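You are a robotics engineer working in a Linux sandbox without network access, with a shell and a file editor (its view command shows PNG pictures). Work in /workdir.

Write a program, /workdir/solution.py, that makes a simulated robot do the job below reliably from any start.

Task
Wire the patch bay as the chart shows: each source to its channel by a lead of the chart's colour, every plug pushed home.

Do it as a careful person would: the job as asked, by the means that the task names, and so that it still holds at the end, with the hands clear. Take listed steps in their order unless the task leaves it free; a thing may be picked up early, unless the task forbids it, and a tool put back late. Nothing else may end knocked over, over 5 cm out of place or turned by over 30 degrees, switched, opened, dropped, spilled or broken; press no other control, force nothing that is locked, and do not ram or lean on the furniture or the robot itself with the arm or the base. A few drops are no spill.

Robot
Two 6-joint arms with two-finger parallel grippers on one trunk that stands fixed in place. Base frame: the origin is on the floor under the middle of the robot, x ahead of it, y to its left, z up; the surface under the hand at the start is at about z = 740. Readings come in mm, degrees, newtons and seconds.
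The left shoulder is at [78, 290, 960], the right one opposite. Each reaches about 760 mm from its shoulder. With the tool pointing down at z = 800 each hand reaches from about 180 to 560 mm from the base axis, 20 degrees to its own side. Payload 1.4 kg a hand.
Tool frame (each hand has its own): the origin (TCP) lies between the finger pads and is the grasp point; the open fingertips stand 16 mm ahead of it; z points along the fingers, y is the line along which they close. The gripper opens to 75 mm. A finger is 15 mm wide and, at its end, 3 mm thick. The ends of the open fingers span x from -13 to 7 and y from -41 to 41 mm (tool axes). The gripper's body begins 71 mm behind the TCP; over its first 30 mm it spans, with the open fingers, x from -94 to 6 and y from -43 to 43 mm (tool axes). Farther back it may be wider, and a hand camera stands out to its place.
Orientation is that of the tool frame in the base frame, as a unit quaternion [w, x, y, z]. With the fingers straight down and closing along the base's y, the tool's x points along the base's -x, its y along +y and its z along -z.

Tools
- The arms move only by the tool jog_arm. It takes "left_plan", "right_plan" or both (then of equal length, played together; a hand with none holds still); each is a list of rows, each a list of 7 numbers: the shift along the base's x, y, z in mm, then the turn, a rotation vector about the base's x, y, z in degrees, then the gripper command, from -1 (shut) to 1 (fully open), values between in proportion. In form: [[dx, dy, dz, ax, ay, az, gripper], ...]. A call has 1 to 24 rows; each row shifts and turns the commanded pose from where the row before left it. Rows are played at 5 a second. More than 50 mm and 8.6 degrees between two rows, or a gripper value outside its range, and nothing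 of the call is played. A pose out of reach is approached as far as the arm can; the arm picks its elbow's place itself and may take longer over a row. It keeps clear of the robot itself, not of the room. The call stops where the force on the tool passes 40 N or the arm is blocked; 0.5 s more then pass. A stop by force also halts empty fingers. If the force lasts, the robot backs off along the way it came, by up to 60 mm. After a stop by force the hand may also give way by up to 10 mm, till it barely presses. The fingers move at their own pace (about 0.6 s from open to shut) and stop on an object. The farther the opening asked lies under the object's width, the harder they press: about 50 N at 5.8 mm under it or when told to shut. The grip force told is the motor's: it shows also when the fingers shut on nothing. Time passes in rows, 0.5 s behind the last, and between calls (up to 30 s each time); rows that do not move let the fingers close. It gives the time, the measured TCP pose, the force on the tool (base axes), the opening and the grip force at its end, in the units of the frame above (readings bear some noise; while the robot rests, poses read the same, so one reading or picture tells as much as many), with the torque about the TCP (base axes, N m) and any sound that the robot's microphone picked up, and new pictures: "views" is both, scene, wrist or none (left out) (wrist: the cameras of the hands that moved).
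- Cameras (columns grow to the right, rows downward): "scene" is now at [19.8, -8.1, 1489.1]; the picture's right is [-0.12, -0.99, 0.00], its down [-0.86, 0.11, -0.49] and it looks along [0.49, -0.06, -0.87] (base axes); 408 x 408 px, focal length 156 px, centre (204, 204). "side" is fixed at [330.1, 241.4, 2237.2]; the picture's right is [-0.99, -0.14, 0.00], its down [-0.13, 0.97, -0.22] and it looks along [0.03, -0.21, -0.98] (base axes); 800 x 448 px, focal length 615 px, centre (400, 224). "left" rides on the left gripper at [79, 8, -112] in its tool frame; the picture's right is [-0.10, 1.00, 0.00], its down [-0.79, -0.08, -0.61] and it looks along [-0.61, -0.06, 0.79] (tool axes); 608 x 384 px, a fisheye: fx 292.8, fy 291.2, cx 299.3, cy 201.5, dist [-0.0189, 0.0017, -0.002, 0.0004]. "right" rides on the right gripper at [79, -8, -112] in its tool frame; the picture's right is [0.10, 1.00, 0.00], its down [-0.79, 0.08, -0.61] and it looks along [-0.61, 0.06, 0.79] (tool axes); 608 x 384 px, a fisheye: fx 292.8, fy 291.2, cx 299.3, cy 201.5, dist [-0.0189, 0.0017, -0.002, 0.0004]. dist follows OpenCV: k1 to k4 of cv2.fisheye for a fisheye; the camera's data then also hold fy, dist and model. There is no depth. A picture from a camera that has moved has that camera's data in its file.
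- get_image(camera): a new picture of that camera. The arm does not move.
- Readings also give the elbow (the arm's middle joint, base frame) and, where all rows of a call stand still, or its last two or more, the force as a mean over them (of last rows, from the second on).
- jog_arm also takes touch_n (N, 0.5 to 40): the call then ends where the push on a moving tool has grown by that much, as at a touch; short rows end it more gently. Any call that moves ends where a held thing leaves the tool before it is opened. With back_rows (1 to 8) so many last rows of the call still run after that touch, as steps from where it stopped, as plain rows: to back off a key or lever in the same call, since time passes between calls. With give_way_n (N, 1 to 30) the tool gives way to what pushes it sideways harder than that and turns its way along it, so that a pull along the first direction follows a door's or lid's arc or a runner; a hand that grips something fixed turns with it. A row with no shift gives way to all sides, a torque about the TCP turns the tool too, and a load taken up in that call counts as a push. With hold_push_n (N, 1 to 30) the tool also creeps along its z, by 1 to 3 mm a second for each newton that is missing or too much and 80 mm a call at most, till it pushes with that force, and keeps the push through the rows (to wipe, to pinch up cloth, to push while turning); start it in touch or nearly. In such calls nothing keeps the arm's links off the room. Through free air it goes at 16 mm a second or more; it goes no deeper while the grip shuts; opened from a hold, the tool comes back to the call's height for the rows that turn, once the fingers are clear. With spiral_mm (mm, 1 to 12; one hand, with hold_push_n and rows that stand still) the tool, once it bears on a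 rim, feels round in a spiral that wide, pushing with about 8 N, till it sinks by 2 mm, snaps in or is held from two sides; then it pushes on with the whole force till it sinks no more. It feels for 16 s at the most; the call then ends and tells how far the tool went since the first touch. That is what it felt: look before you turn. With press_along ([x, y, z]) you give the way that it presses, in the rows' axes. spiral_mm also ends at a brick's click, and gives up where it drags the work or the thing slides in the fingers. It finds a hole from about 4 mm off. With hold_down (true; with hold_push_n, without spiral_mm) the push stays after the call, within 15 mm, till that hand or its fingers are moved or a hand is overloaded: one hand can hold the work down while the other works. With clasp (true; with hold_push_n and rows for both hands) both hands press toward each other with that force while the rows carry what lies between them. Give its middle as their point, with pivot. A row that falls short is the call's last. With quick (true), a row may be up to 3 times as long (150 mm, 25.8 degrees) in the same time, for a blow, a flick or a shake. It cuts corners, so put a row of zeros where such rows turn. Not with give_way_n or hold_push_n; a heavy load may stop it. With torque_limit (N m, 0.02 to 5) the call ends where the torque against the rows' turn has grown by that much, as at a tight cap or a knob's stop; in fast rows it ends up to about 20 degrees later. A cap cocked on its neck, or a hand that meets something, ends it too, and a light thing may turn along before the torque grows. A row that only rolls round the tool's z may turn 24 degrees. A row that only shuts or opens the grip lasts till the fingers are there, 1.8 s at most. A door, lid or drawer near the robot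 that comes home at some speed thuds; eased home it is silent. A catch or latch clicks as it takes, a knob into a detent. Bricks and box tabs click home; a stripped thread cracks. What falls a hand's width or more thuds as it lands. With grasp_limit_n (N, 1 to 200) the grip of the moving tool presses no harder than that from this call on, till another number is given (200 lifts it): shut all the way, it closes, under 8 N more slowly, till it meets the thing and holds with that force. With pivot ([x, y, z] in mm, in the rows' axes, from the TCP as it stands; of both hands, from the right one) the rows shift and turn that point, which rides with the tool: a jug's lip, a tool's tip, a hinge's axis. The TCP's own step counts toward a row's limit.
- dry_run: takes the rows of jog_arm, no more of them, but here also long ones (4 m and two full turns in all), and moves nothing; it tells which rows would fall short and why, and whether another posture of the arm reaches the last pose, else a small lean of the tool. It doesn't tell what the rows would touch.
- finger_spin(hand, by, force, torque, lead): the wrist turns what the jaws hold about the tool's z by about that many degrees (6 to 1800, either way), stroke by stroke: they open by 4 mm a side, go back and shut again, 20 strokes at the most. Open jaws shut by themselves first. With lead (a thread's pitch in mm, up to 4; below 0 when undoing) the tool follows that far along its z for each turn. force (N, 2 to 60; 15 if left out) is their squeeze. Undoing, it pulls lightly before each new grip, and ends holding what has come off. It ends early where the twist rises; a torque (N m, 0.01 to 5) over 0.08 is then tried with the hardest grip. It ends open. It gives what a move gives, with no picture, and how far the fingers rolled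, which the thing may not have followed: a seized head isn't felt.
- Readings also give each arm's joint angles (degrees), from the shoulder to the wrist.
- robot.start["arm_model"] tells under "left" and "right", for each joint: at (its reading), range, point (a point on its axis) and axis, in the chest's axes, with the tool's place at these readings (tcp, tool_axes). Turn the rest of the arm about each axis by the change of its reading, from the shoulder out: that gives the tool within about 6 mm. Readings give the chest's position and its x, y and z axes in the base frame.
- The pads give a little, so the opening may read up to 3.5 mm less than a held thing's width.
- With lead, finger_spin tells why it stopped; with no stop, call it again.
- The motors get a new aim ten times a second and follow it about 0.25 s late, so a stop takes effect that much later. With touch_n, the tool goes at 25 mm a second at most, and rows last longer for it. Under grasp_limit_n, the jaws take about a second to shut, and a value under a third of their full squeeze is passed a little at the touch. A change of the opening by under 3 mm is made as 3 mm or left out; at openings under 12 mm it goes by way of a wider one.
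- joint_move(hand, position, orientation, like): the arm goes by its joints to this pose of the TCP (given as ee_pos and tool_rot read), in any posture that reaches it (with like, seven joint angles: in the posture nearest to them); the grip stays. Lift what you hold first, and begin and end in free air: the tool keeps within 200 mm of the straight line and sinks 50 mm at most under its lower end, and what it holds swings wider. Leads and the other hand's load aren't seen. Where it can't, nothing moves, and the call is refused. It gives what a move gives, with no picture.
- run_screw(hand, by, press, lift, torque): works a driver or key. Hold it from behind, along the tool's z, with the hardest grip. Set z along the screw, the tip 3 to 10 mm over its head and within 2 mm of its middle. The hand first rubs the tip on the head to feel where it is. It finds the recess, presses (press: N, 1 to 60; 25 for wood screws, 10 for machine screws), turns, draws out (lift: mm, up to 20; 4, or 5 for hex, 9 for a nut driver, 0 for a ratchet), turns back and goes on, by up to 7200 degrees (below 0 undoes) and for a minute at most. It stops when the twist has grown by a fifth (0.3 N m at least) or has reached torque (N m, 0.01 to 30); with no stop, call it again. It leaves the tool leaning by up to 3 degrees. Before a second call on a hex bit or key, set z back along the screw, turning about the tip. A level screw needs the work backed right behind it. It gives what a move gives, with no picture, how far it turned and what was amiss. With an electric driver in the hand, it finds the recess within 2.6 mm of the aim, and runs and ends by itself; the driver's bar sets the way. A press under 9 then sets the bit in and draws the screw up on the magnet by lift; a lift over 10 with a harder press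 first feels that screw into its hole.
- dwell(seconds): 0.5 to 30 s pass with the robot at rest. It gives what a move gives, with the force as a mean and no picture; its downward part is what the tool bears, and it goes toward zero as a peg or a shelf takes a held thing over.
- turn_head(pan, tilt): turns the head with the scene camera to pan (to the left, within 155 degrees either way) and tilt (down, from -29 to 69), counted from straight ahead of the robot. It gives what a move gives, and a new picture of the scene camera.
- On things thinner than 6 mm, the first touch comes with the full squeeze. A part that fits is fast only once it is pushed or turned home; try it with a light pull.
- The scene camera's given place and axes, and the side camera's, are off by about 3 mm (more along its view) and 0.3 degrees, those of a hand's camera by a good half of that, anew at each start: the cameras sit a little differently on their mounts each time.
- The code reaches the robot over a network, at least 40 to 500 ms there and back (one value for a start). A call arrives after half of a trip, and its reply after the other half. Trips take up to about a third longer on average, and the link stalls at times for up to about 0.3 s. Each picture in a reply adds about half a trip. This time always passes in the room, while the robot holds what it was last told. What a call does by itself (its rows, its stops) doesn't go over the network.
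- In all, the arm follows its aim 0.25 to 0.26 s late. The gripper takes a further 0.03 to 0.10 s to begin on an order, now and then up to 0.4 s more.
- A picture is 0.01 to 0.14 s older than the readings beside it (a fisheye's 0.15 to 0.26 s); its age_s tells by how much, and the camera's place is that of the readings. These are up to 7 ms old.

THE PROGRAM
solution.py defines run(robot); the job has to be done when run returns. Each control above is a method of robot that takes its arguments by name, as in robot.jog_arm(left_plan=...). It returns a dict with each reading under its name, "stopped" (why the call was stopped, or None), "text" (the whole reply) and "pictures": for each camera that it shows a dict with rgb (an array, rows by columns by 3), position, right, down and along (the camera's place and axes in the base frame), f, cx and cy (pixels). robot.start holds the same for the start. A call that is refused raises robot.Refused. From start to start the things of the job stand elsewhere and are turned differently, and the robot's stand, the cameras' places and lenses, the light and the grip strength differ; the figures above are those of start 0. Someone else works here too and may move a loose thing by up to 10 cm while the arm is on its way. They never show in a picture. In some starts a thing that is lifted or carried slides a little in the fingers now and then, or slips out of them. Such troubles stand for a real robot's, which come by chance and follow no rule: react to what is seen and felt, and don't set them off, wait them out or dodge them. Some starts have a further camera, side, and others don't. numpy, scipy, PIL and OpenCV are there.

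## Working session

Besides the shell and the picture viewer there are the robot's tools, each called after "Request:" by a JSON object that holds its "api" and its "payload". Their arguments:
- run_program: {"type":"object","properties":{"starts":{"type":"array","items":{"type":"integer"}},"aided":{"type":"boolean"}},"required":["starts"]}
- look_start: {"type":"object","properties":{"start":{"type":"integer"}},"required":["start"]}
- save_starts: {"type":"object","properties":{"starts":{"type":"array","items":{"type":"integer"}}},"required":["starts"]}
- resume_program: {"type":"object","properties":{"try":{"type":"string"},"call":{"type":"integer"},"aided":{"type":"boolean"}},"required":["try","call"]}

Start 0 reads:
t: 0.0
left_ee_pos: [299.0, 144.8, 999.0]
left_tool_rot: [-0.003, 0.005, 1.0, -0.003]
left_wrist_force: [-0.5, -0.7, -0.9]
left_torque: [-0.04, -0.02, 0.03]
left_grip_width: 75.1
left_grip_force: 0.0
left_joint angles: [28.5, 11.4, 0.0, 87.7, 81.0, 89.5, 28.0]
left_elbow: [122.9, 266.1, 1218.9]
right_ee_pos: [304.6, -131.6, 999.6]
right_tool_rot: [-0.004, -0.006, 1.0, 0.005]
right_wrist_force: [0.4, 0.1, -0.1]
right_torque: [0.02, 0.02, 0.02]
right_grip_width: 75.1
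right_grip_force: 0.1
right_joint angles: [30.0, 13.9, 0.0, 84.6, 81.5, 89.3, 29.4]
right_elbow: [132.0, -258.1, 1216.0]
chest position: [0.1, -0.1, 959.8]
chest axes: [[1.0, 0.0004, 0.0], [-0.0004, 1.0, 0.0], [0.0, 0.0, 1.0]]
head pan, tilt: [-7.1, 60.4]
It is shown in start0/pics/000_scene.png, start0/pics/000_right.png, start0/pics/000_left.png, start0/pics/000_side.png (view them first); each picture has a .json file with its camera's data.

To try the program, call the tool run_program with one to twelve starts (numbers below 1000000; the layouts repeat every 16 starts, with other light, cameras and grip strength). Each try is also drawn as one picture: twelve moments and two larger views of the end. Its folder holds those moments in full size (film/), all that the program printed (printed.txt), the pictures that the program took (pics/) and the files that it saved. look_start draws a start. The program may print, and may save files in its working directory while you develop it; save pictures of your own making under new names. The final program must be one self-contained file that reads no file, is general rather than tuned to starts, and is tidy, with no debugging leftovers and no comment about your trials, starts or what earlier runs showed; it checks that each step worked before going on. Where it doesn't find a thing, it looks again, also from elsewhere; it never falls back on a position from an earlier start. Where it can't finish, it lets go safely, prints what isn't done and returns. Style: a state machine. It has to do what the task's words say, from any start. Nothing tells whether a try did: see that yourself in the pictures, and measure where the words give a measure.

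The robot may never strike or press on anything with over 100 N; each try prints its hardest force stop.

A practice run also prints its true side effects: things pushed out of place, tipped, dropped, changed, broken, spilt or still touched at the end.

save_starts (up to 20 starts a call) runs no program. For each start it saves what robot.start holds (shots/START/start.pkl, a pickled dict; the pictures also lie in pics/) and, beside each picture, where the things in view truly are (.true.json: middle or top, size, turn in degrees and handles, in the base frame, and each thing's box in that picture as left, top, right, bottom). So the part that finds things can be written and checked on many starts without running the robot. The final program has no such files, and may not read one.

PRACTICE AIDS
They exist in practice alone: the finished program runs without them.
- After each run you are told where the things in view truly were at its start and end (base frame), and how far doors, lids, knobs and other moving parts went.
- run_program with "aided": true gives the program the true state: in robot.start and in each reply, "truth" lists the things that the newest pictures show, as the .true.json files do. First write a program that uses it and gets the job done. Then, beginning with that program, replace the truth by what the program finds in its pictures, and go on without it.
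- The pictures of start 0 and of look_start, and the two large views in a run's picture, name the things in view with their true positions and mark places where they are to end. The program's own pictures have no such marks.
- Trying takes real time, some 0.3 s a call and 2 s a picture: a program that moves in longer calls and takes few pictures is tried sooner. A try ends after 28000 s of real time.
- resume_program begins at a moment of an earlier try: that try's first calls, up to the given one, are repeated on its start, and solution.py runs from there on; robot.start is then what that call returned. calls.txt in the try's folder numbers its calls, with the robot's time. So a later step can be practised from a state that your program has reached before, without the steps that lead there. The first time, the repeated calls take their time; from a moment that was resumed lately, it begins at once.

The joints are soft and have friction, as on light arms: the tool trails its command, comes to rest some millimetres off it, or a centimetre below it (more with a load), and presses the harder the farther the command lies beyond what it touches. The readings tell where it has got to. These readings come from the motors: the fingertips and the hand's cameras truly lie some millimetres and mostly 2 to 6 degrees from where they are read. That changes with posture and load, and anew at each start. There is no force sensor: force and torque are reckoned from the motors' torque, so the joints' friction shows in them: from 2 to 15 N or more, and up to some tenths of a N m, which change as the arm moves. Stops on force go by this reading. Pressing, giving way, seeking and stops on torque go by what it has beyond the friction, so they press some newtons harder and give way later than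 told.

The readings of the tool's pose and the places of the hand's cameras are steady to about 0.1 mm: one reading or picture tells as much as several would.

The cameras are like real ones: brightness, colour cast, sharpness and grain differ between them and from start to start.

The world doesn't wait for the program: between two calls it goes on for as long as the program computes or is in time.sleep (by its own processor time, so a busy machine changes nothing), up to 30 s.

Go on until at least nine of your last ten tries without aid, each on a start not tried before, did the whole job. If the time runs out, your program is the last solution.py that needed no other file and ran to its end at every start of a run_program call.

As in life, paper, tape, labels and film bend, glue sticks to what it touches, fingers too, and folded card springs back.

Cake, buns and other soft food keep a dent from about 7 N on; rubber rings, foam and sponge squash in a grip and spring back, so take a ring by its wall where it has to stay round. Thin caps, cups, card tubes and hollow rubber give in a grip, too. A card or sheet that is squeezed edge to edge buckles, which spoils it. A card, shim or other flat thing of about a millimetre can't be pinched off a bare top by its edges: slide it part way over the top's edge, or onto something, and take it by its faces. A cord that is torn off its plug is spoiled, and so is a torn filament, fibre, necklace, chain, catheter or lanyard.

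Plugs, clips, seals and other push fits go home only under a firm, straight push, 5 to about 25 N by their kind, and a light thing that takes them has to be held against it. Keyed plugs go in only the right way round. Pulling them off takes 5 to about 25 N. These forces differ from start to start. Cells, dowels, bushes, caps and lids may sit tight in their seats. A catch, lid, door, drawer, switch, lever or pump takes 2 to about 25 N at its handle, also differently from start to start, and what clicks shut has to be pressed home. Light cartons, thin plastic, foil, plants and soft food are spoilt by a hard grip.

```bash
cd /workdir; ls -laR . | head -50; cat start0/pics/*.json; nproc; free -g; python3 -c "import cv2, numpy, scipy; print(cv2.__version__, numpy.__version__, scipy.__version__)"
```

```text
.:
total 16
drwxr-xr-x  4 agent agent 4096 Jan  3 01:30 .
drwxr-xr-x 22 root  root  4096 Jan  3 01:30 ..
drwxr-xr-x  2 agent agent 4096 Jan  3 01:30 pics
drwxr-xr-x  3 agent agent 4096 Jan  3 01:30 start0

./pics:
total 8
drwxr-xr-x 2 agent agent 4096 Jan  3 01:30 .
drwxr-xr-x 4 agent agent 4096 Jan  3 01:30 ..

./start0:
total 12
drwxr-xr-x 3 agent agent 4096 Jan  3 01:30 .
drwxr-xr-x 4 agent agent 4096 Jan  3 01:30 ..
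drwxr-xr-x 2 agent agent 4096 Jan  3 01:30 pics

./start0/pics:
total 1500
drwxr-xr-x 2 agent agent   4096 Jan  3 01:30 .
drwxr-xr-x 3 agent agent   4096 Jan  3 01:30 ..
-rw-r--r-- 1 agent agent    273 Jan  1  1970 000_left.json
-rw-r--r-- 1 agent agent 332967 Jan  1  1970 000_left.png
-rw-r--r-- 1 agent agent    272 Jan  1  1970 000_right.json
-rw-r--r-- 1 agent agent 324846 Jan  1  1970 000_right.png
-rw-r--r-- 1 agent agent    195 Jan  1  1970 000_scene.json
-rw-r--r-- 1 agent agent 292017 Jan  1  1970 000_scene.png
-rw-r--r-- 1 agent agent    195 Jan  1  1970 000_side.json
-rw-r--r-- 1 agent agent 551988 Jan  1  1970 000_side.png
{"position": [220.5, 154.5, 1112.5], "right": [0.1075, 0.9942, -0.008], "down": [0.7888, -0.0804, 0.6093], "along": [0.6052, -0.0717, -0.7928], "f": 292.8, "cx": 299.3, "cy": 201.5, "fy": 291.2, "dist": [-0.0189, 0.0017, -0.002, 0.0004], "model": "fisheye", "age_s": 0.191}{"position": [226.9, -139.8, 1112.9], "right": [-0.1086, 0.9941, 0.0103], "down": [0.7891, 0.0799, 0.609], "along": [0.6046, 0.0743, -0.7931], "f": 292.8, "cx": 299.3, "cy": 201.5, "fy": 291.2, "dist": [-0.0189, 0.0017, -0.002, 0.0004], "model": "fisheye", "age_s": 0.227}{"position": [19.8, -8.1, 1489.1], "right": [-0.1228, -0.9924, 0.0], "down": [-0.8627, 0.1067, -0.4942], "along": [0.4905, -0.0607, -0.8693], "f": 155.7, "cx": 204.0, "cy": 204.0, "age_s": 0.052}{"position": [330.1, 241.4, 2237.2], "right": [-0.9908, -0.135, 0.0], "down": [-0.1318, 0.9675, -0.2159], "along": [0.0292, -0.214, -0.9764], "f": 615.4, "cx": 400.0, "cy": 224.0, "age_s": 0.084}2
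               total        used        free      shared  buff/cache   available
Mem:               3           0           3           0           0           3
Swap:              0           0           0
4.12.0 2.3.5 1.16.1
```

View /workdir/start0/pics/000_scene.png

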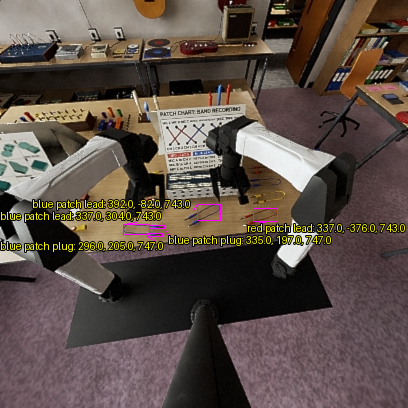

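View /workdir/start0/pics/000_right.png

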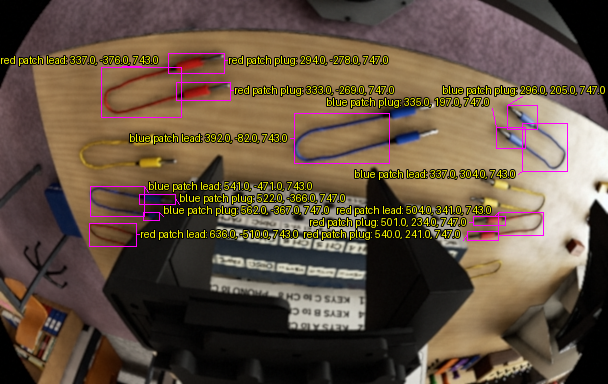

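View /workdir/start0/pics/000_left.png

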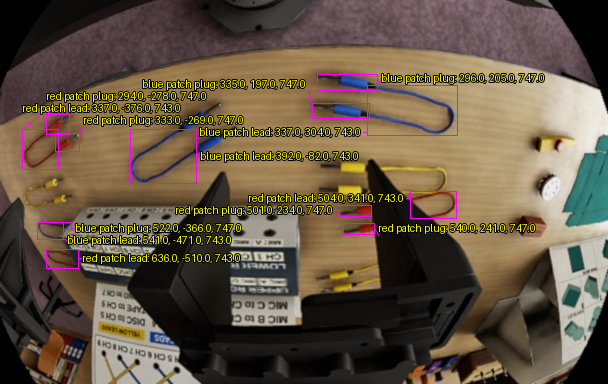

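View /workdir/start0/pics/000_side.png

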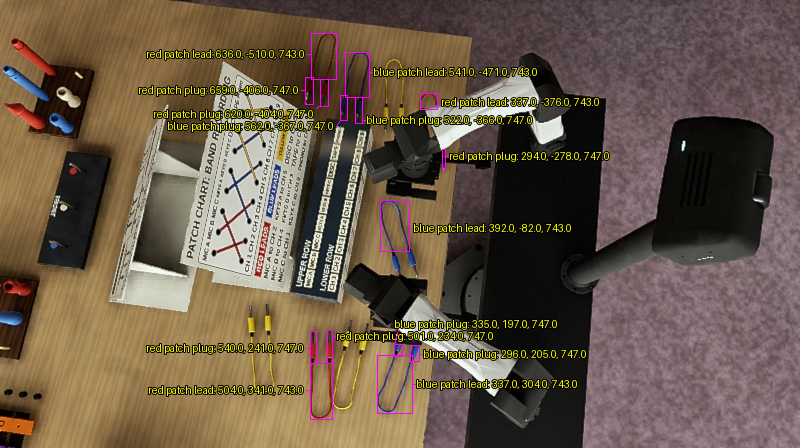

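Request:
{"api": "save_starts", "payload": {"starts": [0,1,2,3,4,5,6,7,8,9,10,11,12,13,14,15]}}

```text
shots/0: start.pkl, pics/000_scene.true.json, pics/000_right.true.json, pics/000_left.true.json, pics/000_side.true.json
shots/1: start.pkl, pics/000_scene.true.json, pics/000_right.true.json, pics/000_left.true.json, pics/000_side.true.json
shots/2: start.pkl, pics/000_scene.true.json, pics/000_right.true.json, pics/000_left.true.json, pics/000_side.true.json
shots/3: start.pkl, pics/000_scene.true.json, pics/000_right.true.json, pics/000_left.true.json, pics/000_side.true.json
shots/4: start.pkl, pics/000_scene.true.json, pics/000_right.true.json, pics/000_left.true.json, pics/000_side.true.json
shots/5: start.pkl, pics/000_scene.true.json, pics/000_right.true.json, pics/000_left.true.json, pics/000_side.true.json
shots/6: start.pkl, pics/000_scene.true.json, pics/000_right.true.json, pics/000_left.true.json, pics/000_side.true.json
shots/7: start.pkl, pics/000_scene.true.json, pics/000_right.true.json, pics/000_left.true.json, pics/000_side.true.json
shots/8: start.pkl, pics/000_scene.true.json, pics/000_right.true.json, pics/000_left.true.json, pics/000_side.true.json
shots/9: start.pkl, pics/000_scene.true.json, pics/000_right.true.json, pics/000_left.true.json, pics/000_side.true.json
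shots/10: start.pkl, pics/000_scene.true.json, pics/000_right.true.json, pics/000_left.true.json, pics/000_side.true.json
shots/11: start.pkl, pics/000_scene.true.json, pics/000_right.true.json, pics/000_left.true.json, pics/000_side.true.json
shots/12: start.pkl, pics/000_scene.true.json, pics/000_right.true.json, pics/000_left.true.json, pics/000_side.true.json
shots/13: start.pkl, pics/000_scene.true.json, pics/000_right.true.json, pics/000_left.true.json, pics/000_side.true.json
shots/14: start.pkl, pics/000_scene.true.json, pics/000_right.true.json, pics/000_left.true.json, pics/000_side.true.json
shots/15: start.pkl, pics/000_scene.true.json, pics/000_right.true.json, pics/000_left.true.json, pics/000_side.true.json
```

```bash
cd /workdir; ls -la shots/0 shots/0/pics; for c in scene side left; do echo $c; python3 -c "
import json
d=json.load(open('shots/0/pics/000_$c.true.json'))
print(type(d))
for t in (d if isinstance(d,list) else d.items()): print(t)
"; done; python3 -c "
import pickle
d=pickle.load(open('shots/0/start.pkl','rb'))
for k,v in d.items():
    if k=='pictures':
        for c,p in v.items(): print(c,{a:(b if a!='rgb' else b.shape) for a,b in p.items()})
    else: print(k,':',v)
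"
```

```text
shots/0:
total 2924
drwxr-xr-x  3 agent agent    4096 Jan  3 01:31 .
drwxr-xr-x 18 agent agent    4096 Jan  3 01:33 ..
drwxr-xr-x  2 agent agent    4096 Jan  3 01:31 pics
-rw-r--r--  1 agent agent 2980725 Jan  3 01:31 start.pkl

shots/0/pics:
total 1484
drwxr-xr-x 2 agent agent   4096 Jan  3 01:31 .
drwxr-xr-x 3 agent agent   4096 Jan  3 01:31 ..
-rw-r--r-- 1 agent agent    273 Jan  1  1970 000_left.json
-rw-r--r-- 1 agent agent 320880 Jan  1  1970 000_left.png
-rw-r--r-- 1 agent agent   2958 Jan  1  1970 000_left.true.json
-rw-r--r-- 1 agent agent    272 Jan  1  1970 000_right.json
-rw-r--r-- 1 agent agent 313173 Jan  1  1970 000_right.png
-rw-r--r-- 1 agent agent   2996 Jan  1  1970 000_right.true.json
-rw-r--r-- 1 agent agent    195 Jan  1  1970 000_scene.json
-rw-r--r-- 1 agent agent 290613 Jan  1  1970 000_scene.png
-rw-r--r-- 1 agent agent   2741 Jan  1  1970 000_scene.true.json
-rw-r--r-- 1 agent agent    195 Jan  1  1970 000_side.json
-rw-r--r-- 1 agent agent 547035 Jan  1  1970 000_side.png
-rw-r--r-- 1 agent agent   3022 Jan  1  1970 000_side.true.json
scene
<class 'dict'>
('time_s', 0.0)
('things', [{'name': 'red patch lead', 'centre': [504.0, 341.0, 743.0], 'corners': [[480.0, 389.0, 742.0], [495.0, 270.0, 747.0], [535.0, 276.0, 747.0], [515.0, 396.0, 742.0]], 'top_z': 747.0}, {'name': 'red patch plug', 'centre': [540.0, 241.0, 747.0], 'size': [14.0, 14.0, 76.0], 'yaw': 129.0, 'tilt': 90, 'foot_top_z': [740.0, 754.0]}, {'name': 'red patch plug', 'centre': [501.0, 234.0, 747.0], 'size': [14.0, 14.0, 76.0], 'yaw': 145.0, 'tilt': 90, 'foot_top_z': [740.0, 754.0]}, {'name': 'red patch lead', 'centre': [337.0, -376.0, 743.0], 'corners': [[302.0, -313.0, 747.0], [335.0, -436.0, 742.0], [361.0, -431.0, 742.0], [341.0, -304.0, 747.0]], 'top_z': 747.0,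 'box': [253, 208, 277, 221]}, {'name': 'red patch plug', 'centre': [333.0, -269.0, 747.0], 'size': [14.0, 14.0, 76.0], 'yaw': 132.0, 'tilt': 90, 'foot_top_z': [740.0, 754.0]}, {'name': 'red patch plug', 'centre': [294.0, -278.0, 747.0], 'size': [14.0, 14.0, 76.0], 'yaw': 159.0, 'tilt': 90, 'foot_top_z': [740.0, 754.0]}, {'name': 'red patch lead', 'centre': [636.0, -510.0, 743.0], 'corners': [[618.0, -567.0, 742.0], [645.0, -570.0, 742.0], [658.0, -442.0, 747.0], [618.0, -440.0, 747.0]], 'top_z': 747.0}, {'name': 'red patch plug', 'centre': [659.0, -406.0, 747.0], 'size': [14.0, 14.0, 76.0], 'yaw': 117.0, 'tilt': 90, 'foot_top_z': [740.0, 754.0]}, {'name': 'red patch plug', 'centre': [620.0, -404.0, 747.0], 'size': [14.0, 14.0, 76.0], 'yaw': 144.0, 'tilt': 90, 'foot_top_z': [740.0, 754.0]}, {'name': 'blue patch lead', 'centre': [337.0, 304.0, 743.0], 'corners': [[303.0, 240.0, 747.0], [342.0, 232.0, 747.0], [367.0, 351.0, 742.0], [334.0, 361.0, 742.0]], 'top_z': 747.0, 'box': [123, 224, 149, 234]}, {'name': 'blue patch plug', 'centre': [335.0, 197.0, 747.0], 'size': [14.0, 14.0, 76.0], 'yaw': 0.0, 'tilt': 90, 'foot_top_z': [740.0, 754.0], 'box': [149, 225, 164, 228]}, {'name': 'blue patch plug', 'centre': [296.0, 205.0, 747.0], 'size': [14.0, 14.0, 76.0], 'yaw': 110.0, 'tilt': 90, 'foot_top_z': [740.0, 754.0], 'box': [147, 233, 162, 236]}, {'name': 'blue patch lead', 'centre': [541.0, -471.0, 743.0], 'corners': [[526.0, -527.0, 742.0], [554.0, -526.0, 742.0], [562.0, -403.0, 747.0], [522.0, -402.0, 747.0]], 'top_z': 747.0}, {'name': 'blue patch plug', 'centre': [562.0, -367.0, 747.0], 'size': [14.0, 14.0, 76.0], 'yaw': 15.0, 'tilt': 90, 'foot_top_z': [740.0, 754.0]}, {'name': 'blue patch plug', 'centre': [522.0, -366.0, 747.0], 'size': [14.0, 14.0, 76.0], 'yaw': 108.0, 'tilt':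 90, 'foot_top_z': [740.0, 754.0]}, {'name': 'blue patch lead', 'centre': [392.0, -82.0, 743.0], 'corners': [[346.0, -27.0, 747.0], [398.0, -136.0, 742.0], [428.0, -126.0, 742.0], [382.0, -11.0, 747.0]], 'top_z': 747.0, 'box': [197, 204, 220, 220]}])
side
<class 'dict'>
('time_s', 0.0)
('things', [{'name': 'red patch lead', 'centre': [504.0, 341.0, 743.0], 'corners': [[480.0, 389.0, 742.0], [495.0, 270.0, 747.0], [535.0, 276.0, 747.0], [515.0, 396.0, 742.0]], 'top_z': 747.0, 'box': [310, 363, 332, 419]}, {'name': 'red patch plug', 'centre': [540.0, 241.0, 747.0], 'size': [14.0, 14.0, 76.0], 'yaw': 129.0, 'tilt': 90, 'foot_top_z': [740.0, 754.0], 'box': [310, 331, 316, 363]}, {'name': 'red patch plug', 'centre': [501.0, 234.0, 747.0], 'size': [14.0, 14.0, 76.0], 'yaw': 145.0, 'tilt': 90, 'foot_top_z': [740.0, 754.0], 'box': [327, 330, 332, 363]}, {'name': 'red patch lead', 'centre': [337.0, -376.0, 743.0], 'corners': [[302.0, -313.0, 747.0], [335.0, -436.0, 742.0], [361.0, -431.0, 742.0], [341.0, -304.0, 747.0]], 'top_z': 747.0, 'box': [420, 93, 437, 109]}, {'name': 'red patch plug', 'centre': [333.0, -269.0, 747.0], 'size': [14.0, 14.0, 76.0], 'yaw': 132.0, 'tilt': 90, 'foot_top_z': [740.0, 754.0]}, {'name': 'red patch plug', 'centre': [294.0, -278.0, 747.0], 'size': [14.0, 14.0, 76.0], 'yaw': 159.0, 'tilt': 90, 'foot_top_z': [740.0, 754.0], 'box': [442, 149, 445, 169]}, {'name': 'red patch lead', 'centre': [636.0, -510.0, 743.0], 'corners': [[618.0, -567.0, 742.0], [645.0, -570.0, 742.0], [658.0, -442.0, 747.0], [618.0, -440.0, 747.0]], 'top_z': 747.0, 'box': [311, 33, 336, 79]}, {'name': 'red patch plug', 'centre': [659.0, -406.0, 747.0], 'size': [14.0, 14.0, 76.0], 'yaw': 117.0, 'tilt': 90, 'foot_top_z': [740.0, 754.0], 'box': [305, 77, 313, 104]}, {'name': 'red patch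 plug', 'centre': [620.0, -404.0, 747.0], 'size': [14.0, 14.0, 76.0], 'yaw': 144.0, 'tilt': 90, 'foot_top_z': [740.0, 754.0], 'box': [320, 79, 328, 106]}, {'name': 'blue patch lead', 'centre': [337.0, 304.0, 743.0], 'corners': [[303.0, 240.0, 747.0], [342.0, 232.0, 747.0], [367.0, 351.0, 742.0], [334.0, 361.0, 742.0]], 'top_z': 747.0, 'box': [377, 355, 412, 413]}, {'name': 'blue patch plug', 'centre': [335.0, 197.0, 747.0], 'size': [14.0, 14.0, 76.0], 'yaw': 0.0, 'tilt': 90, 'foot_top_z': [740.0, 754.0], 'box': [394, 344, 402, 356]}, {'name': 'blue patch plug', 'centre': [296.0, 205.0, 747.0], 'size': [14.0, 14.0, 76.0], 'yaw': 110.0, 'tilt': 90, 'foot_top_z': [740.0, 754.0], 'box': [410, 345, 419, 361]}, {'name': 'blue patch lead', 'centre': [541.0, -471.0, 743.0], 'corners': [[526.0, -527.0, 742.0], [554.0, -526.0, 742.0], [562.0, -403.0, 747.0], [522.0, -402.0, 747.0]], 'top_z': 747.0, 'box': [345, 52, 369, 97]}, {'name': 'blue patch plug', 'centre': [562.0, -367.0, 747.0], 'size': [14.0, 14.0, 76.0], 'yaw': 15.0, 'tilt': 90, 'foot_top_z': [740.0, 754.0], 'box': [340, 95, 347, 120]}, {'name': 'blue patch plug', 'centre': [522.0, -366.0, 747.0], 'size': [14.0, 14.0, 76.0], 'yaw': 108.0, 'tilt': 90, 'foot_top_z': [740.0, 754.0], 'box': [355, 97, 362, 123]}, {'name': 'blue patch lead', 'centre': [392.0, -82.0, 743.0], 'corners': [[346.0, -27.0, 747.0], [398.0, -136.0, 742.0], [428.0, -126.0, 742.0], [382.0, -11.0, 747.0]], 'top_z': 747.0, 'box': [380, 200, 409, 251]}])
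left
<class 'dict'>
('time_s', 0.0)
('things', [{'name': 'red patch lead', 'centre': [504.0, 341.0, 743.0], 'corners': [[480.0, 389.0, 742.0], [495.0, 270.0, 747.0], [535.0, 276.0, 747.0], [515.0, 396.0, 742.0]], 'top_z': 747.0, 'box': [410, 191, 456, 218]}, {'name': 'red patch plug', 'centre': [540.0, 241.0, 747.0], 'size': [14.0, 14.0, 76.0], 'yaw': 129.0, 'tilt': 90, 'foot_top_z': [740.0, 754.0], 'box': [343, 223, 374, 234]}, {'name': 'red patch plug', 'centre': [501.0, 234.0, 747.0], 'size': [14.0, 14.0, 76.0], 'yaw': 145.0, 'tilt': 90, 'foot_top_z': [740.0, 754.0], 'box': [339, 205, 371, 216]}, {'name': 'red patch lead', 'centre': [337.0, -376.0, 743.0], 'corners': [[302.0, -313.0, 747.0], [335.0, -436.0, 742.0], [361.0, -431.0, 742.0], [341.0, -304.0, 747.0]], 'top_z': 747.0, 'box': [22, 129, 58, 169]}, {'name': 'red patch plug', 'centre': [333.0, -269.0, 747.0], 'size': [14.0, 14.0, 76.0], 'yaw': 132.0, 'tilt': 90, 'foot_top_z': [740.0, 754.0], 'box': [55, 133, 79, 151]}, {'name': 'red patch plug', 'centre': [294.0, -278.0, 747.0], 'size': [14.0, 14.0, 76.0], 'yaw': 159.0, 'tilt': 90, 'foot_top_z': [740.0, 754.0], 'box': [46, 114, 69, 134]}, {'name': 'red patch lead', 'centre': [636.0, -510.0, 743.0], 'corners': [[618.0, -567.0, 742.0], [645.0, -570.0, 742.0], [658.0, -442.0, 747.0], [618.0, -440.0, 747.0]], 'top_z': 747.0, 'box': [46, 249, 78, 268]}, {'name': 'red patch plug', 'centre': [659.0, -406.0, 747.0], 'size': [14.0, 14.0, 76.0], 'yaw': 117.0, 'tilt': 90, 'foot_top_z': [740.0, 754.0]}, {'name': 'red patch plug', 'centre': [620.0, -404.0, 747.0], 'size': [14.0, 14.0, 76.0], 'yaw': 144.0, 'tilt': 90, 'foot_top_z': [740.0, 754.0]}, {'name': 'blue patch lead', 'centre': [337.0, 304.0, 743.0], 'corners': [[303.0, 240.0, 747.0], [342.0, 232.0, 747.0], [367.0, 351.0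, 742.0], [334.0, 361.0, 742.0]], 'top_z': 747.0, 'box': [367, 85, 457, 135]}, {'name': 'blue patch plug', 'centre': [335.0, 197.0, 747.0], 'size': [14.0, 14.0, 76.0], 'yaw': 0.0, 'tilt': 90, 'foot_top_z': [740.0, 754.0], 'box': [312, 103, 369, 118]}, {'name': 'blue patch plug', 'centre': [296.0, 205.0, 747.0], 'size': [14.0, 14.0, 76.0], 'yaw': 110.0, 'tilt': 90, 'foot_top_z': [740.0, 754.0], 'box': [317, 74, 377, 90]}, {'name': 'blue patch lead', 'centre': [541.0, -471.0, 743.0], 'corners': [[526.0, -527.0, 742.0], [554.0, -526.0, 742.0], [562.0, -403.0, 747.0], [522.0, -402.0, 747.0]], 'top_z': 747.0, 'box': [37, 222, 63, 239]}, {'name': 'blue patch plug', 'centre': [562.0, -367.0, 747.0], 'size': [14.0, 14.0, 76.0], 'yaw': 15.0, 'tilt': 90, 'foot_top_z': [740.0, 754.0]}, {'name': 'blue patch plug', 'centre': [522.0, -366.0, 747.0], 'size': [14.0, 14.0, 76.0], 'yaw': 108.0, 'tilt': 90, 'foot_top_z': [740.0, 754.0], 'box': [63, 222, 71, 229]}, {'name': 'blue patch lead', 'centre': [392.0, -82.0, 743.0], 'corners': [[346.0, -27.0, 747.0], [398.0, -136.0, 742.0], [428.0, -126.0, 742.0], [382.0, -11.0, 747.0]], 'top_z': 747.0, 'box': [130, 129, 196, 183]}])
stopped : None
text : t: 0.0
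left_ee_pos: [299.0, 144.8, 999.0]
left_tool_rot: [-0.003, 0.005, 1.0, -0.003]
left_wrist_force: [-0.5, -0.7, -0.9]
left_torque: [-0.04, -0.02, 0.03]
left_grip_width: 75.1
left_grip_force: 0.0
left_joint angles: [28.5, 11.4, 0.0, 87.7, 81.0, 89.5, 28.0]
left_elbow: [122.9, 266.1, 1218.9]
right_ee_pos: [304.6, -131.6, 999.6]
right_tool_rot: [-0.004, -0.006, 1.0, 0.005]
right_wrist_force: [0.4, 0.1, -0.1]
right_torque: [0.02, 0.02, 0.02]
right_grip_width: 75.1
right_grip_force: 0.1
right_joint angles: [30.0, 13.9, 0.0, 84.6, 81.5, 89.3, 29.4]
right_elbow: [132.0, -258.1, 1216.0]
chest position: [0.1, -0.1, 959.8]
chest axes: [[1.0, 0.0004, 0.0], [-0.0004, 1.0, 0.0], [0.0, 0.0, 1.0]]
head pan, tilt: [-7.1, 60.4]
t : 0.0
left_ee_pos : [299.0, 144.8, 999.0]
left_tool_rot : [-0.003, 0.005, 1.0, -0.003]
left_wrist_force : [-0.5, -0.7, -0.9]
left_torque : [-0.04, -0.02, 0.03]
left_grip_width : 75.1
left_grip_force : 0.0
left_joint angles : [28.5, 11.4, 0.0, 87.7, 81.0, 89.5, 28.0]
left_elbow : [122.9, 266.1, 1218.9]
right_ee_pos : [304.6, -131.6, 999.6]
right_tool_rot : [-0.004, -0.006, 1.0, 0.005]
right_wrist_force : [0.4, 0.1, -0.1]
right_torque : [0.02, 0.02, 0.02]
right_grip_width : 75.1
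right_grip_force : 0.1
right_joint angles : [30.0, 13.9, 0.0, 84.6, 81.5, 89.3, 29.4]
right_elbow : [132.0, -258.1, 1216.0]
chest position : [0.1, -0.1, 959.8]
chest axes : [[1.0, 0.0004, 0.0], [-0.0004, 1.0, 0.0], [0.0, 0.0, 1.0]]
head pan, tilt : [-7.1, 60.4]
scene {'position': array([  19.8,   -8.1, 1489.1]), 'right': array([-0.1228, -0.9924,  0.    ]), 'down': array([-0.8627,  0.1067, -0.4942]), 'along': array([ 0.4905, -0.0607, -0.8693]), 'f': 155.7, 'cx': 204.0, 'cy': 204.0, 'age_s': 0.052, 'rgb': (408, 408, 3)}
right {'position': array([ 226.9, -139.8, 1112.9]), 'right': array([-0.1086,  0.9941,  0.0103]), 'down': array([0.7891, 0.0799, 0.609 ]), 'along': array([ 0.6046,  0.0743, -0.7931]), 'f': 292.8, 'cx': 299.3, 'cy': 201.5, 'fy': 291.2, 'dist': array([-0.0189,  0.0017, -0.002 ,  0.0004]), 'model': 'fisheye', 'age_s': 0.227, 'rgb': (384, 608, 3)}
left {'position': array([ 220.5,  154.5, 1112.5]), 'right': array([ 0.1075,  0.9942, -0.008 ]), 'down': array([ 0.7888, -0.0804,  0.6093]), 'along': array([ 0.6052, -0.0717, -0.7928]), 'f': 292.8, 'cx': 299.3, 'cy': 201.5, 'fy': 291.2, 'dist': array([-0.0189,  0.0017, -0.002 ,  0.0004]), 'model': 'fisheye', 'age_s': 0.191, 'rgb': (384, 608, 3)}
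side {'position': array([ 330.1,  241.4, 2237.2]), 'right': array([-0.9908, -0.135 ,  0.    ]), 'down': array([-0.1318,  0.9675, -0.2159]), 'along': array([ 0.0292, -0.214 , -0.9764]), 'f': 615.4, 'cx': 400.0, 'cy': 224.0, 'age_s': 0.084, 'rgb': (448, 800, 3)}
arm_model : {'left': {'at': [28.54, 11.39, 0.0, 87.74, 80.95, 89.48, 27.97], 'range': [[-148.0, 173.0], [-88.0, 118.0], [0.0, 0.0], [2.0, 175.0], [-88.0, 88.0], [2.0, 178.0], [-118.0, 118.0]], 'point': [[60.0, 300.0, -40.9], [77.6, 290.4, 0.0], [77.6, 290.4, 0.0], [123.4, 265.5, 258.8], [344.2, 145.4, 279.1], [378.8, 126.6, 205.1], [343.9, 145.2, 169.8]], 'axis': [[0.0, 0.0, -1.0], [0.4778, 0.8785, 0.0], [0.0, 0.0, 0.0], [0.4778, 0.8785, 0.0], [0.4778, 0.8785, 0.0], [0.8785, -0.4778, -0.0015], [0.0057, 0.0073, 1.0]], 'slides': [False, False, False, False, False, False, False], 'tcp': [299.2, 144.7, 39.1], 'tool_axes': [[-0.9999, 0.0101, 0.0056], [0.01, 0.9999, -0.0074], [-0.0057, -0.0073, -1.0]]}, 'right': {'at': [30.04, 13.87, 0.0, 84.63, 81.54, 89.32, 29.38], 'range': [[-148.0, 173.0], [-88.0, 118.0], [0.0, 0.0], [2.0, 175.0], [-88.0, 88.0], [2.0, 178.0], [-118.0, 118.0]], 'point': [[60.0, -300.0, -40.9], [77.3, -290.0, 0.0], [77.3, -290.0, 0.0], [132.1, -258.3, 256.3], [349.5, -132.6, 279.4], [383.7, -112.8, 205.4], [349.3, -132.3, 170.1]], 'axis': [[0.0, 0.0, 1.0], [-0.5005, 0.8657, 0.0], [0.0, 0.0, 0.0], [-0.5005, 0.8657, 0.0], [-0.5005, 0.8657, 0.0], [-0.8657, -0.5005, 0.0006], [-0.0065, 0.01, -0.9999]], 'slides': [False, False, False, False, False, False, False], 'tcp': [304.4, -131.5, 39.4], 'tool_axes': [[-0.9999, -0.0115, 0.0064], [-0.0115, 0.9999, 0.01], [-0.0065, 0.01, -0.9999]]}}
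```

```bash
cd /workdir; mkdir -p work; python3 -c "
import cv2, numpy as np
ims=[cv2.imread(f'shots/{i}/pics/000_side.png') for i in range(16)]
print([None if im is None else im.shape for im in ims])
for c in ['scene','left']:
    print([cv2.imread(f'shots/{i}/pics/000_{c}.png').shape for i in range(16)])
im=ims[0]
cr=im[20:440,150:480]
cr=cv2.rotate(cr,cv2.ROTATE_90_CLOCKWISE)
cv2.imwrite('work/a.png',cv2.resize(cr,None,fx=3.5,fy=3.5,interpolation=cv2.INTER_CUBIC))
im=cv2.imread('shots/0/pics/000_scene.png')
cv2.imwrite('work/b.png',cv2.resize(im[80:260,100:310],None,fx=6,fy=6,interpolation=cv2.INTER_CUBIC))
im=cv2.imread('shots/0/pics/000_left.png')
cv2.imwrite('work/c.png',cv2.resize(cv2.rotate(im,cv2.ROTATE_180),None,fx=2.4,fy=2.4,interpolation=cv2.INTER_CUBIC))
"; for i in $(seq 0 15); do cat shots/$i/pics/000_scene.json; echo; cat shots/$i/pics/000_left.json; echo; done
```

```text
[(448, 800, 3), (448, 800, 3), (448, 800, 3), (448, 800, 3), (448, 800, 3), (448, 800, 3), (448, 800, 3), (448, 800, 3), (448, 800, 3), (448, 800, 3), (448, 800, 3), (448, 800, 3), (448, 800, 3), (448, 800, 3), (448, 800, 3), (448, 800, 3)]
[(408, 408, 3), (408, 408, 3), (408, 408, 3), (408, 408, 3), (408, 408, 3), (408, 408, 3), (408, 408, 3), (408, 408, 3), (408, 408, 3), (408, 408, 3), (408, 408, 3), (408, 408, 3), (408, 408, 3), (408, 408, 3), (408, 408, 3), (408, 408, 3)]
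[(384, 608, 3), (384, 608, 3), (384, 608, 3), (384, 608, 3), (384, 608, 3), (384, 608, 3), (384, 608, 3), (384, 608, 3), (384, 608, 3), (384, 608, 3), (384, 608, 3), (384, 608, 3), (384, 608, 3), (384, 608, 3), (384, 608, 3), (384, 608, 3)]
{"position": [19.8, -8.1, 1489.1], "right": [-0.1228, -0.9924, 0.0], "down": [-0.8627, 0.1067, -0.4942], "along": [0.4905, -0.0607, -0.8693], "f": 155.7, "cx": 204.0, "cy": 204.0, "age_s": 0.052}
{"position": [220.5, 154.5, 1112.5], "right": [0.1075, 0.9942, -0.008], "down": [0.7888, -0.0804, 0.6093], "along": [0.6052, -0.0717, -0.7928], "f": 292.8, "cx": 299.3, "cy": 201.5, "fy": 291.2, "dist": [-0.0189, 0.0017, -0.002, 0.0004], "model": "fisheye", "age_s": 0.191}
{"position": [17.2, -5.6, 1486.5], "right": [-0.0878, -0.9961, 0.0], "down": [-0.8853, 0.0781, -0.4585], "along": [0.4567, -0.0403, -0.8887], "f": 206.2, "cx": 204.0, "cy": 204.0, "age_s": 0.03}
{"position": [183.5, 82.2, 1111.8], "right": [0.1076, 0.9942, 0.0032], "down": [0.7815, -0.0866, 0.6178], "along": [0.6144, -0.0639, -0.7863], "f": 292.8, "cx": 299.3, "cy": 201.5, "fy": 291.2, "dist": [-0.0189, 0.0017, -0.002, 0.0004], "model": "fisheye", "age_s": 0.187}
{"position": [210.2, -937.7, 1473.4], "right": [0.9726, -0.2326, 0.0], "down": [-0.1494, -0.6244, -0.7667], "along": [0.1783, 0.7456, -0.642], "f": 397.5, "cx": 204.0, "cy": 204.0, "age_s": 0.09}
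{"position": [207.7, 433.1, 1110.7], "right": [0.0875, 0.9961, 0.0044], "down": [0.7975, -0.0727, 0.5989], "along": [0.5969, -0.0488, -0.8008], "f": 292.8, "cx": 299.3, "cy": 201.5, "fy": 291.2, "dist": [-0.0189, 0.0017, -0.002, 0.0004], "model": "fisheye", "age_s": 0.222}
{"position": [318.0, -601.5, 1717.2], "right": [0.9622, -0.2724, 0.0], "down": [-0.2271, -0.8022, -0.5521], "along": [0.1504, 0.5313, -0.8337], "f": 411.9, "cx": 204.0, "cy": 204.0, "age_s": 0.068}
{"position": [210.7, 173.5, 1113.0], "right": [0.1035, 0.9946, -0.0093], "down": [0.7888, -0.0763, 0.6099], "along": [0.6058, -0.0704, -0.7925], "f": 292.8, "cx": 299.3, "cy": 201.5, "fy": 291.2, "dist": [-0.0189, 0.0017, -0.002, 0.0004], "model": "fisheye", "age_s": 0.18}
{"position": [-169.0, -905.5, 1139.7], "right": [0.7631, -0.6463, 0.0], "down": [-0.1599, -0.1888, -0.9689], "along": [0.6262, 0.7394, -0.2474], "f": 410.5, "cx": 204.0, "cy": 204.0, "age_s": 0.046}
{"position": [202.5, 439.1, 1111.6], "right": [0.0887, 0.9961, 0.0005], "down": [0.8003, -0.0716, 0.5953], "along": [0.5929, -0.0524, -0.8035], "f": 292.8, "cx": 299.3, "cy": 201.5, "fy": 291.2, "dist": [-0.0189, 0.0017, -0.002, 0.0004], "model": "fisheye", "age_s": 0.249}
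{"position": [527.2, -632.5, 1688.4], "right": [0.9754, 0.2206, 0.0], "down": [0.1826, -0.8071, -0.5615], "along": [-0.1239, 0.5476, -0.8275], "f": 383.0, "cx": 204.0, "cy": 204.0, "age_s": 0.096}
{"position": [261.2, 255.3, 1112.2], "right": [0.0999, 0.995, 0.0089], "down": [0.7851, -0.0843, 0.6136], "along": [0.6113, -0.0543, -0.7896], "f": 292.8, "cx": 299.3, "cy": 201.5, "fy": 291.2, "dist": [-0.0189, 0.0017, -0.002, 0.0004], "model": "fisheye", "age_s": 0.263}
{"position": [106.0, 455.3, 1735.7], "right": [-0.8694, -0.494, 0.0], "down": [-0.389, 0.6846, -0.6165], "along": [0.3046, -0.536, -0.7874], "f": 450.9, "cx": 204.0, "cy": 204.0, "age_s": 0.028}
{"position": [218.6, 415.0, 1112.4], "right": [0.0871, 0.9962, -0.0019], "down": [0.7947, -0.0683, 0.6033], "along": [0.6009, -0.054, -0.7976], "f": 292.8, "cx": 299.3, "cy": 201.5, "fy": 291.2, "dist": [-0.0189, 0.0017, -0.002, 0.0004], "model": "fisheye", "age_s": 0.243}
{"position": [406.6, 718.7, 1599.6], "right": [-0.9991, -0.0412, 0.0], "down": [-0.0316, 0.7643, -0.6441], "along": [0.0266, -0.6435, -0.765], "f": 430.4, "cx": 204.0, "cy": 204.0, "age_s": 0.089}
{"position": [179.4, 474.3, 1111.5], "right": [0.0869, 0.9963, 0.0002], "down": [0.7998, -0.07, 0.5961], "along": [0.5939, -0.0516, -0.8029], "f": 292.8, "cx": 299.3, "cy": 201.5, "fy": 291.2, "dist": [-0.0189, 0.0017, -0.002, 0.0004], "model": "fisheye", "age_s": 0.193}
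{"position": [17.2, -7.9, 1486.7], "right": [-0.124, -0.9923, 0.0], "down": [-0.8806, 0.1101, -0.4608], "along": [0.4573, -0.0571, -0.8875], "f": 191.6, "cx": 204.0, "cy": 204.0, "age_s": 0.031}
{"position": [178.5, 103.1, 1111.6], "right": [0.1047, 0.9945, 0.0062], "down": [0.7837, -0.0862, 0.6151], "along": [0.6123, -0.0595, -0.7884], "f": 292.8, "cx": 299.3, "cy": 201.5, "fy": 291.2, "dist": [-0.0189, 0.0017, -0.002, 0.0004], "model": "fisheye", "age_s": 0.227}
{"position": [-217.3, -935.3, 1153.1], "right": [0.7253, -0.6884, 0.0], "down": [-0.1895, -0.1997, -0.9614], "along": [0.6618, 0.6973, -0.2753], "f": 397.2, "cx": 204.0, "cy": 204.0, "age_s": 0.022}
{"position": [222.9, 402.6, 1113.6], "right": [0.0879, 0.9961, -0.0029], "down": [0.7971, -0.0686, 0.6], "along": [0.5974, -0.0551, -0.8], "f": 292.8, "cx": 299.3, "cy": 201.5, "fy": 291.2, "dist": [-0.0189, 0.0017, -0.002, 0.0004], "model": "fisheye", "age_s": 0.234}
{"position": [491.0, 731.4, 1564.1], "right": [-0.9953, 0.0969, 0.0], "down": [0.0734, 0.7541, -0.6527], "along": [-0.0632, -0.6496, -0.7576], "f": 470.8, "cx": 204.0, "cy": 204.0, "age_s": 0.019}
{"position": [241.5, 239.9, 1112.0], "right": [0.1032, 0.9946, -0.0007], "down": [0.7856, -0.081, 0.6135], "along": [0.6101, -0.064, -0.7897], "f": 292.8, "cx": 299.3, "cy": 201.5, "fy": 291.2, "dist": [-0.0189, 0.0017, -0.002, 0.0004], "model": "fisheye", "age_s": 0.211}
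{"position": [155.5, 508.4, 1789.6], "right": [-0.9408, -0.339, 0.0], "down": [-0.29, 0.8051, -0.5175], "along": [0.1754, -0.4868, -0.8557], "f": 445.4, "cx": 204.0, "cy": 204.0, "age_s": 0.067}
{"position": [223.1, 404.0, 1111.7], "right": [0.0874, 0.9962, -0.0024], "down": [0.7975, -0.0685, 0.5995], "along": [0.5971, -0.0543, -0.8004], "f": 292.8, "cx": 299.3, "cy": 201.5, "fy": 291.2, "dist": [-0.0189, 0.0017, -0.002, 0.0004], "model": "fisheye", "age_s": 0.201}
{"position": [432.3, 821.1, 1937.6], "right": [-1.0, -0.0064, 0.0], "down": [-0.0052, 0.8249, -0.5653], "along": [0.0036, -0.5653, -0.8249], "f": 560.5, "cx": 204.0, "cy": 204.0, "age_s": 0.116}
{"position": [177.7, 99.6, 1113.8], "right": [0.1051, 0.9944, -0.0151], "down": [0.7886, -0.0742, 0.6104], "along": [0.6058, -0.0761, -0.7919], "f": 292.8, "cx": 299.3, "cy": 201.5, "fy": 291.2, "dist": [-0.0189, 0.0017, -0.002, 0.0004], "model": "fisheye", "age_s": 0.176}
{"position": [242.9, 1035.2, 1714.6], "right": [-0.9639, -0.2664, 0.0], "down": [-0.1769, 0.6402, -0.7476], "along": [0.1992, -0.7206, -0.6642], "f": 560.5, "cx": 204.0, "cy": 204.0, "age_s": 0.02}
{"position": [216.2, 163.2, 1112.5], "right": [0.1054, 0.9944, -0.0061], "down": [0.7865, -0.0796, 0.6124], "along": [0.6085, -0.0693, -0.7906], "f": 292.8, "cx": 299.3, "cy": 201.5, "fy": 291.2, "dist": [-0.0189, 0.0017, -0.002, 0.0004], "model": "fisheye", "age_s": 0.203}
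{"position": [18.4, -14.6, 1488.9], "right": [-0.222, -0.975, 0.0], "down": [-0.8489, 0.1933, -0.492], "along": [0.4797, -0.1092, -0.8706], "f": 175.4, "cx": 204.0, "cy": 204.0, "age_s": 0.127}
{"position": [213.1, 423.0, 1110.7], "right": [0.0848, 0.9964, 0.0036], "down": [0.7979, -0.0701, 0.5986], "along": [0.5967, -0.0479, -0.801], "f": 292.8, "cx": 299.3, "cy": 201.5, "fy": 291.2, "dist": [-0.0189, 0.0017, -0.002, 0.0004], "model": "fisheye", "age_s": 0.244}
{"position": [152.9, -774.4, 1564.0], "right": [0.837, -0.5472, 0.0], "down": [-0.3702, -0.5661, -0.7365], "along": [0.4031, 0.6165, -0.6764], "f": 501.2, "cx": 204.0, "cy": 204.0, "age_s": 0.031}
{"position": [221.6, 153.8, 1113.4], "right": [0.0992, 0.9951, -0.0101], "down": [0.7879, -0.0723, 0.6115], "along": [0.6077, -0.0686, -0.7912], "f": 292.8, "cx": 299.3, "cy": 201.5, "fy": 291.2, "dist": [-0.0189, 0.0017, -0.002, 0.0004], "model": "fisheye", "age_s": 0.216}
```

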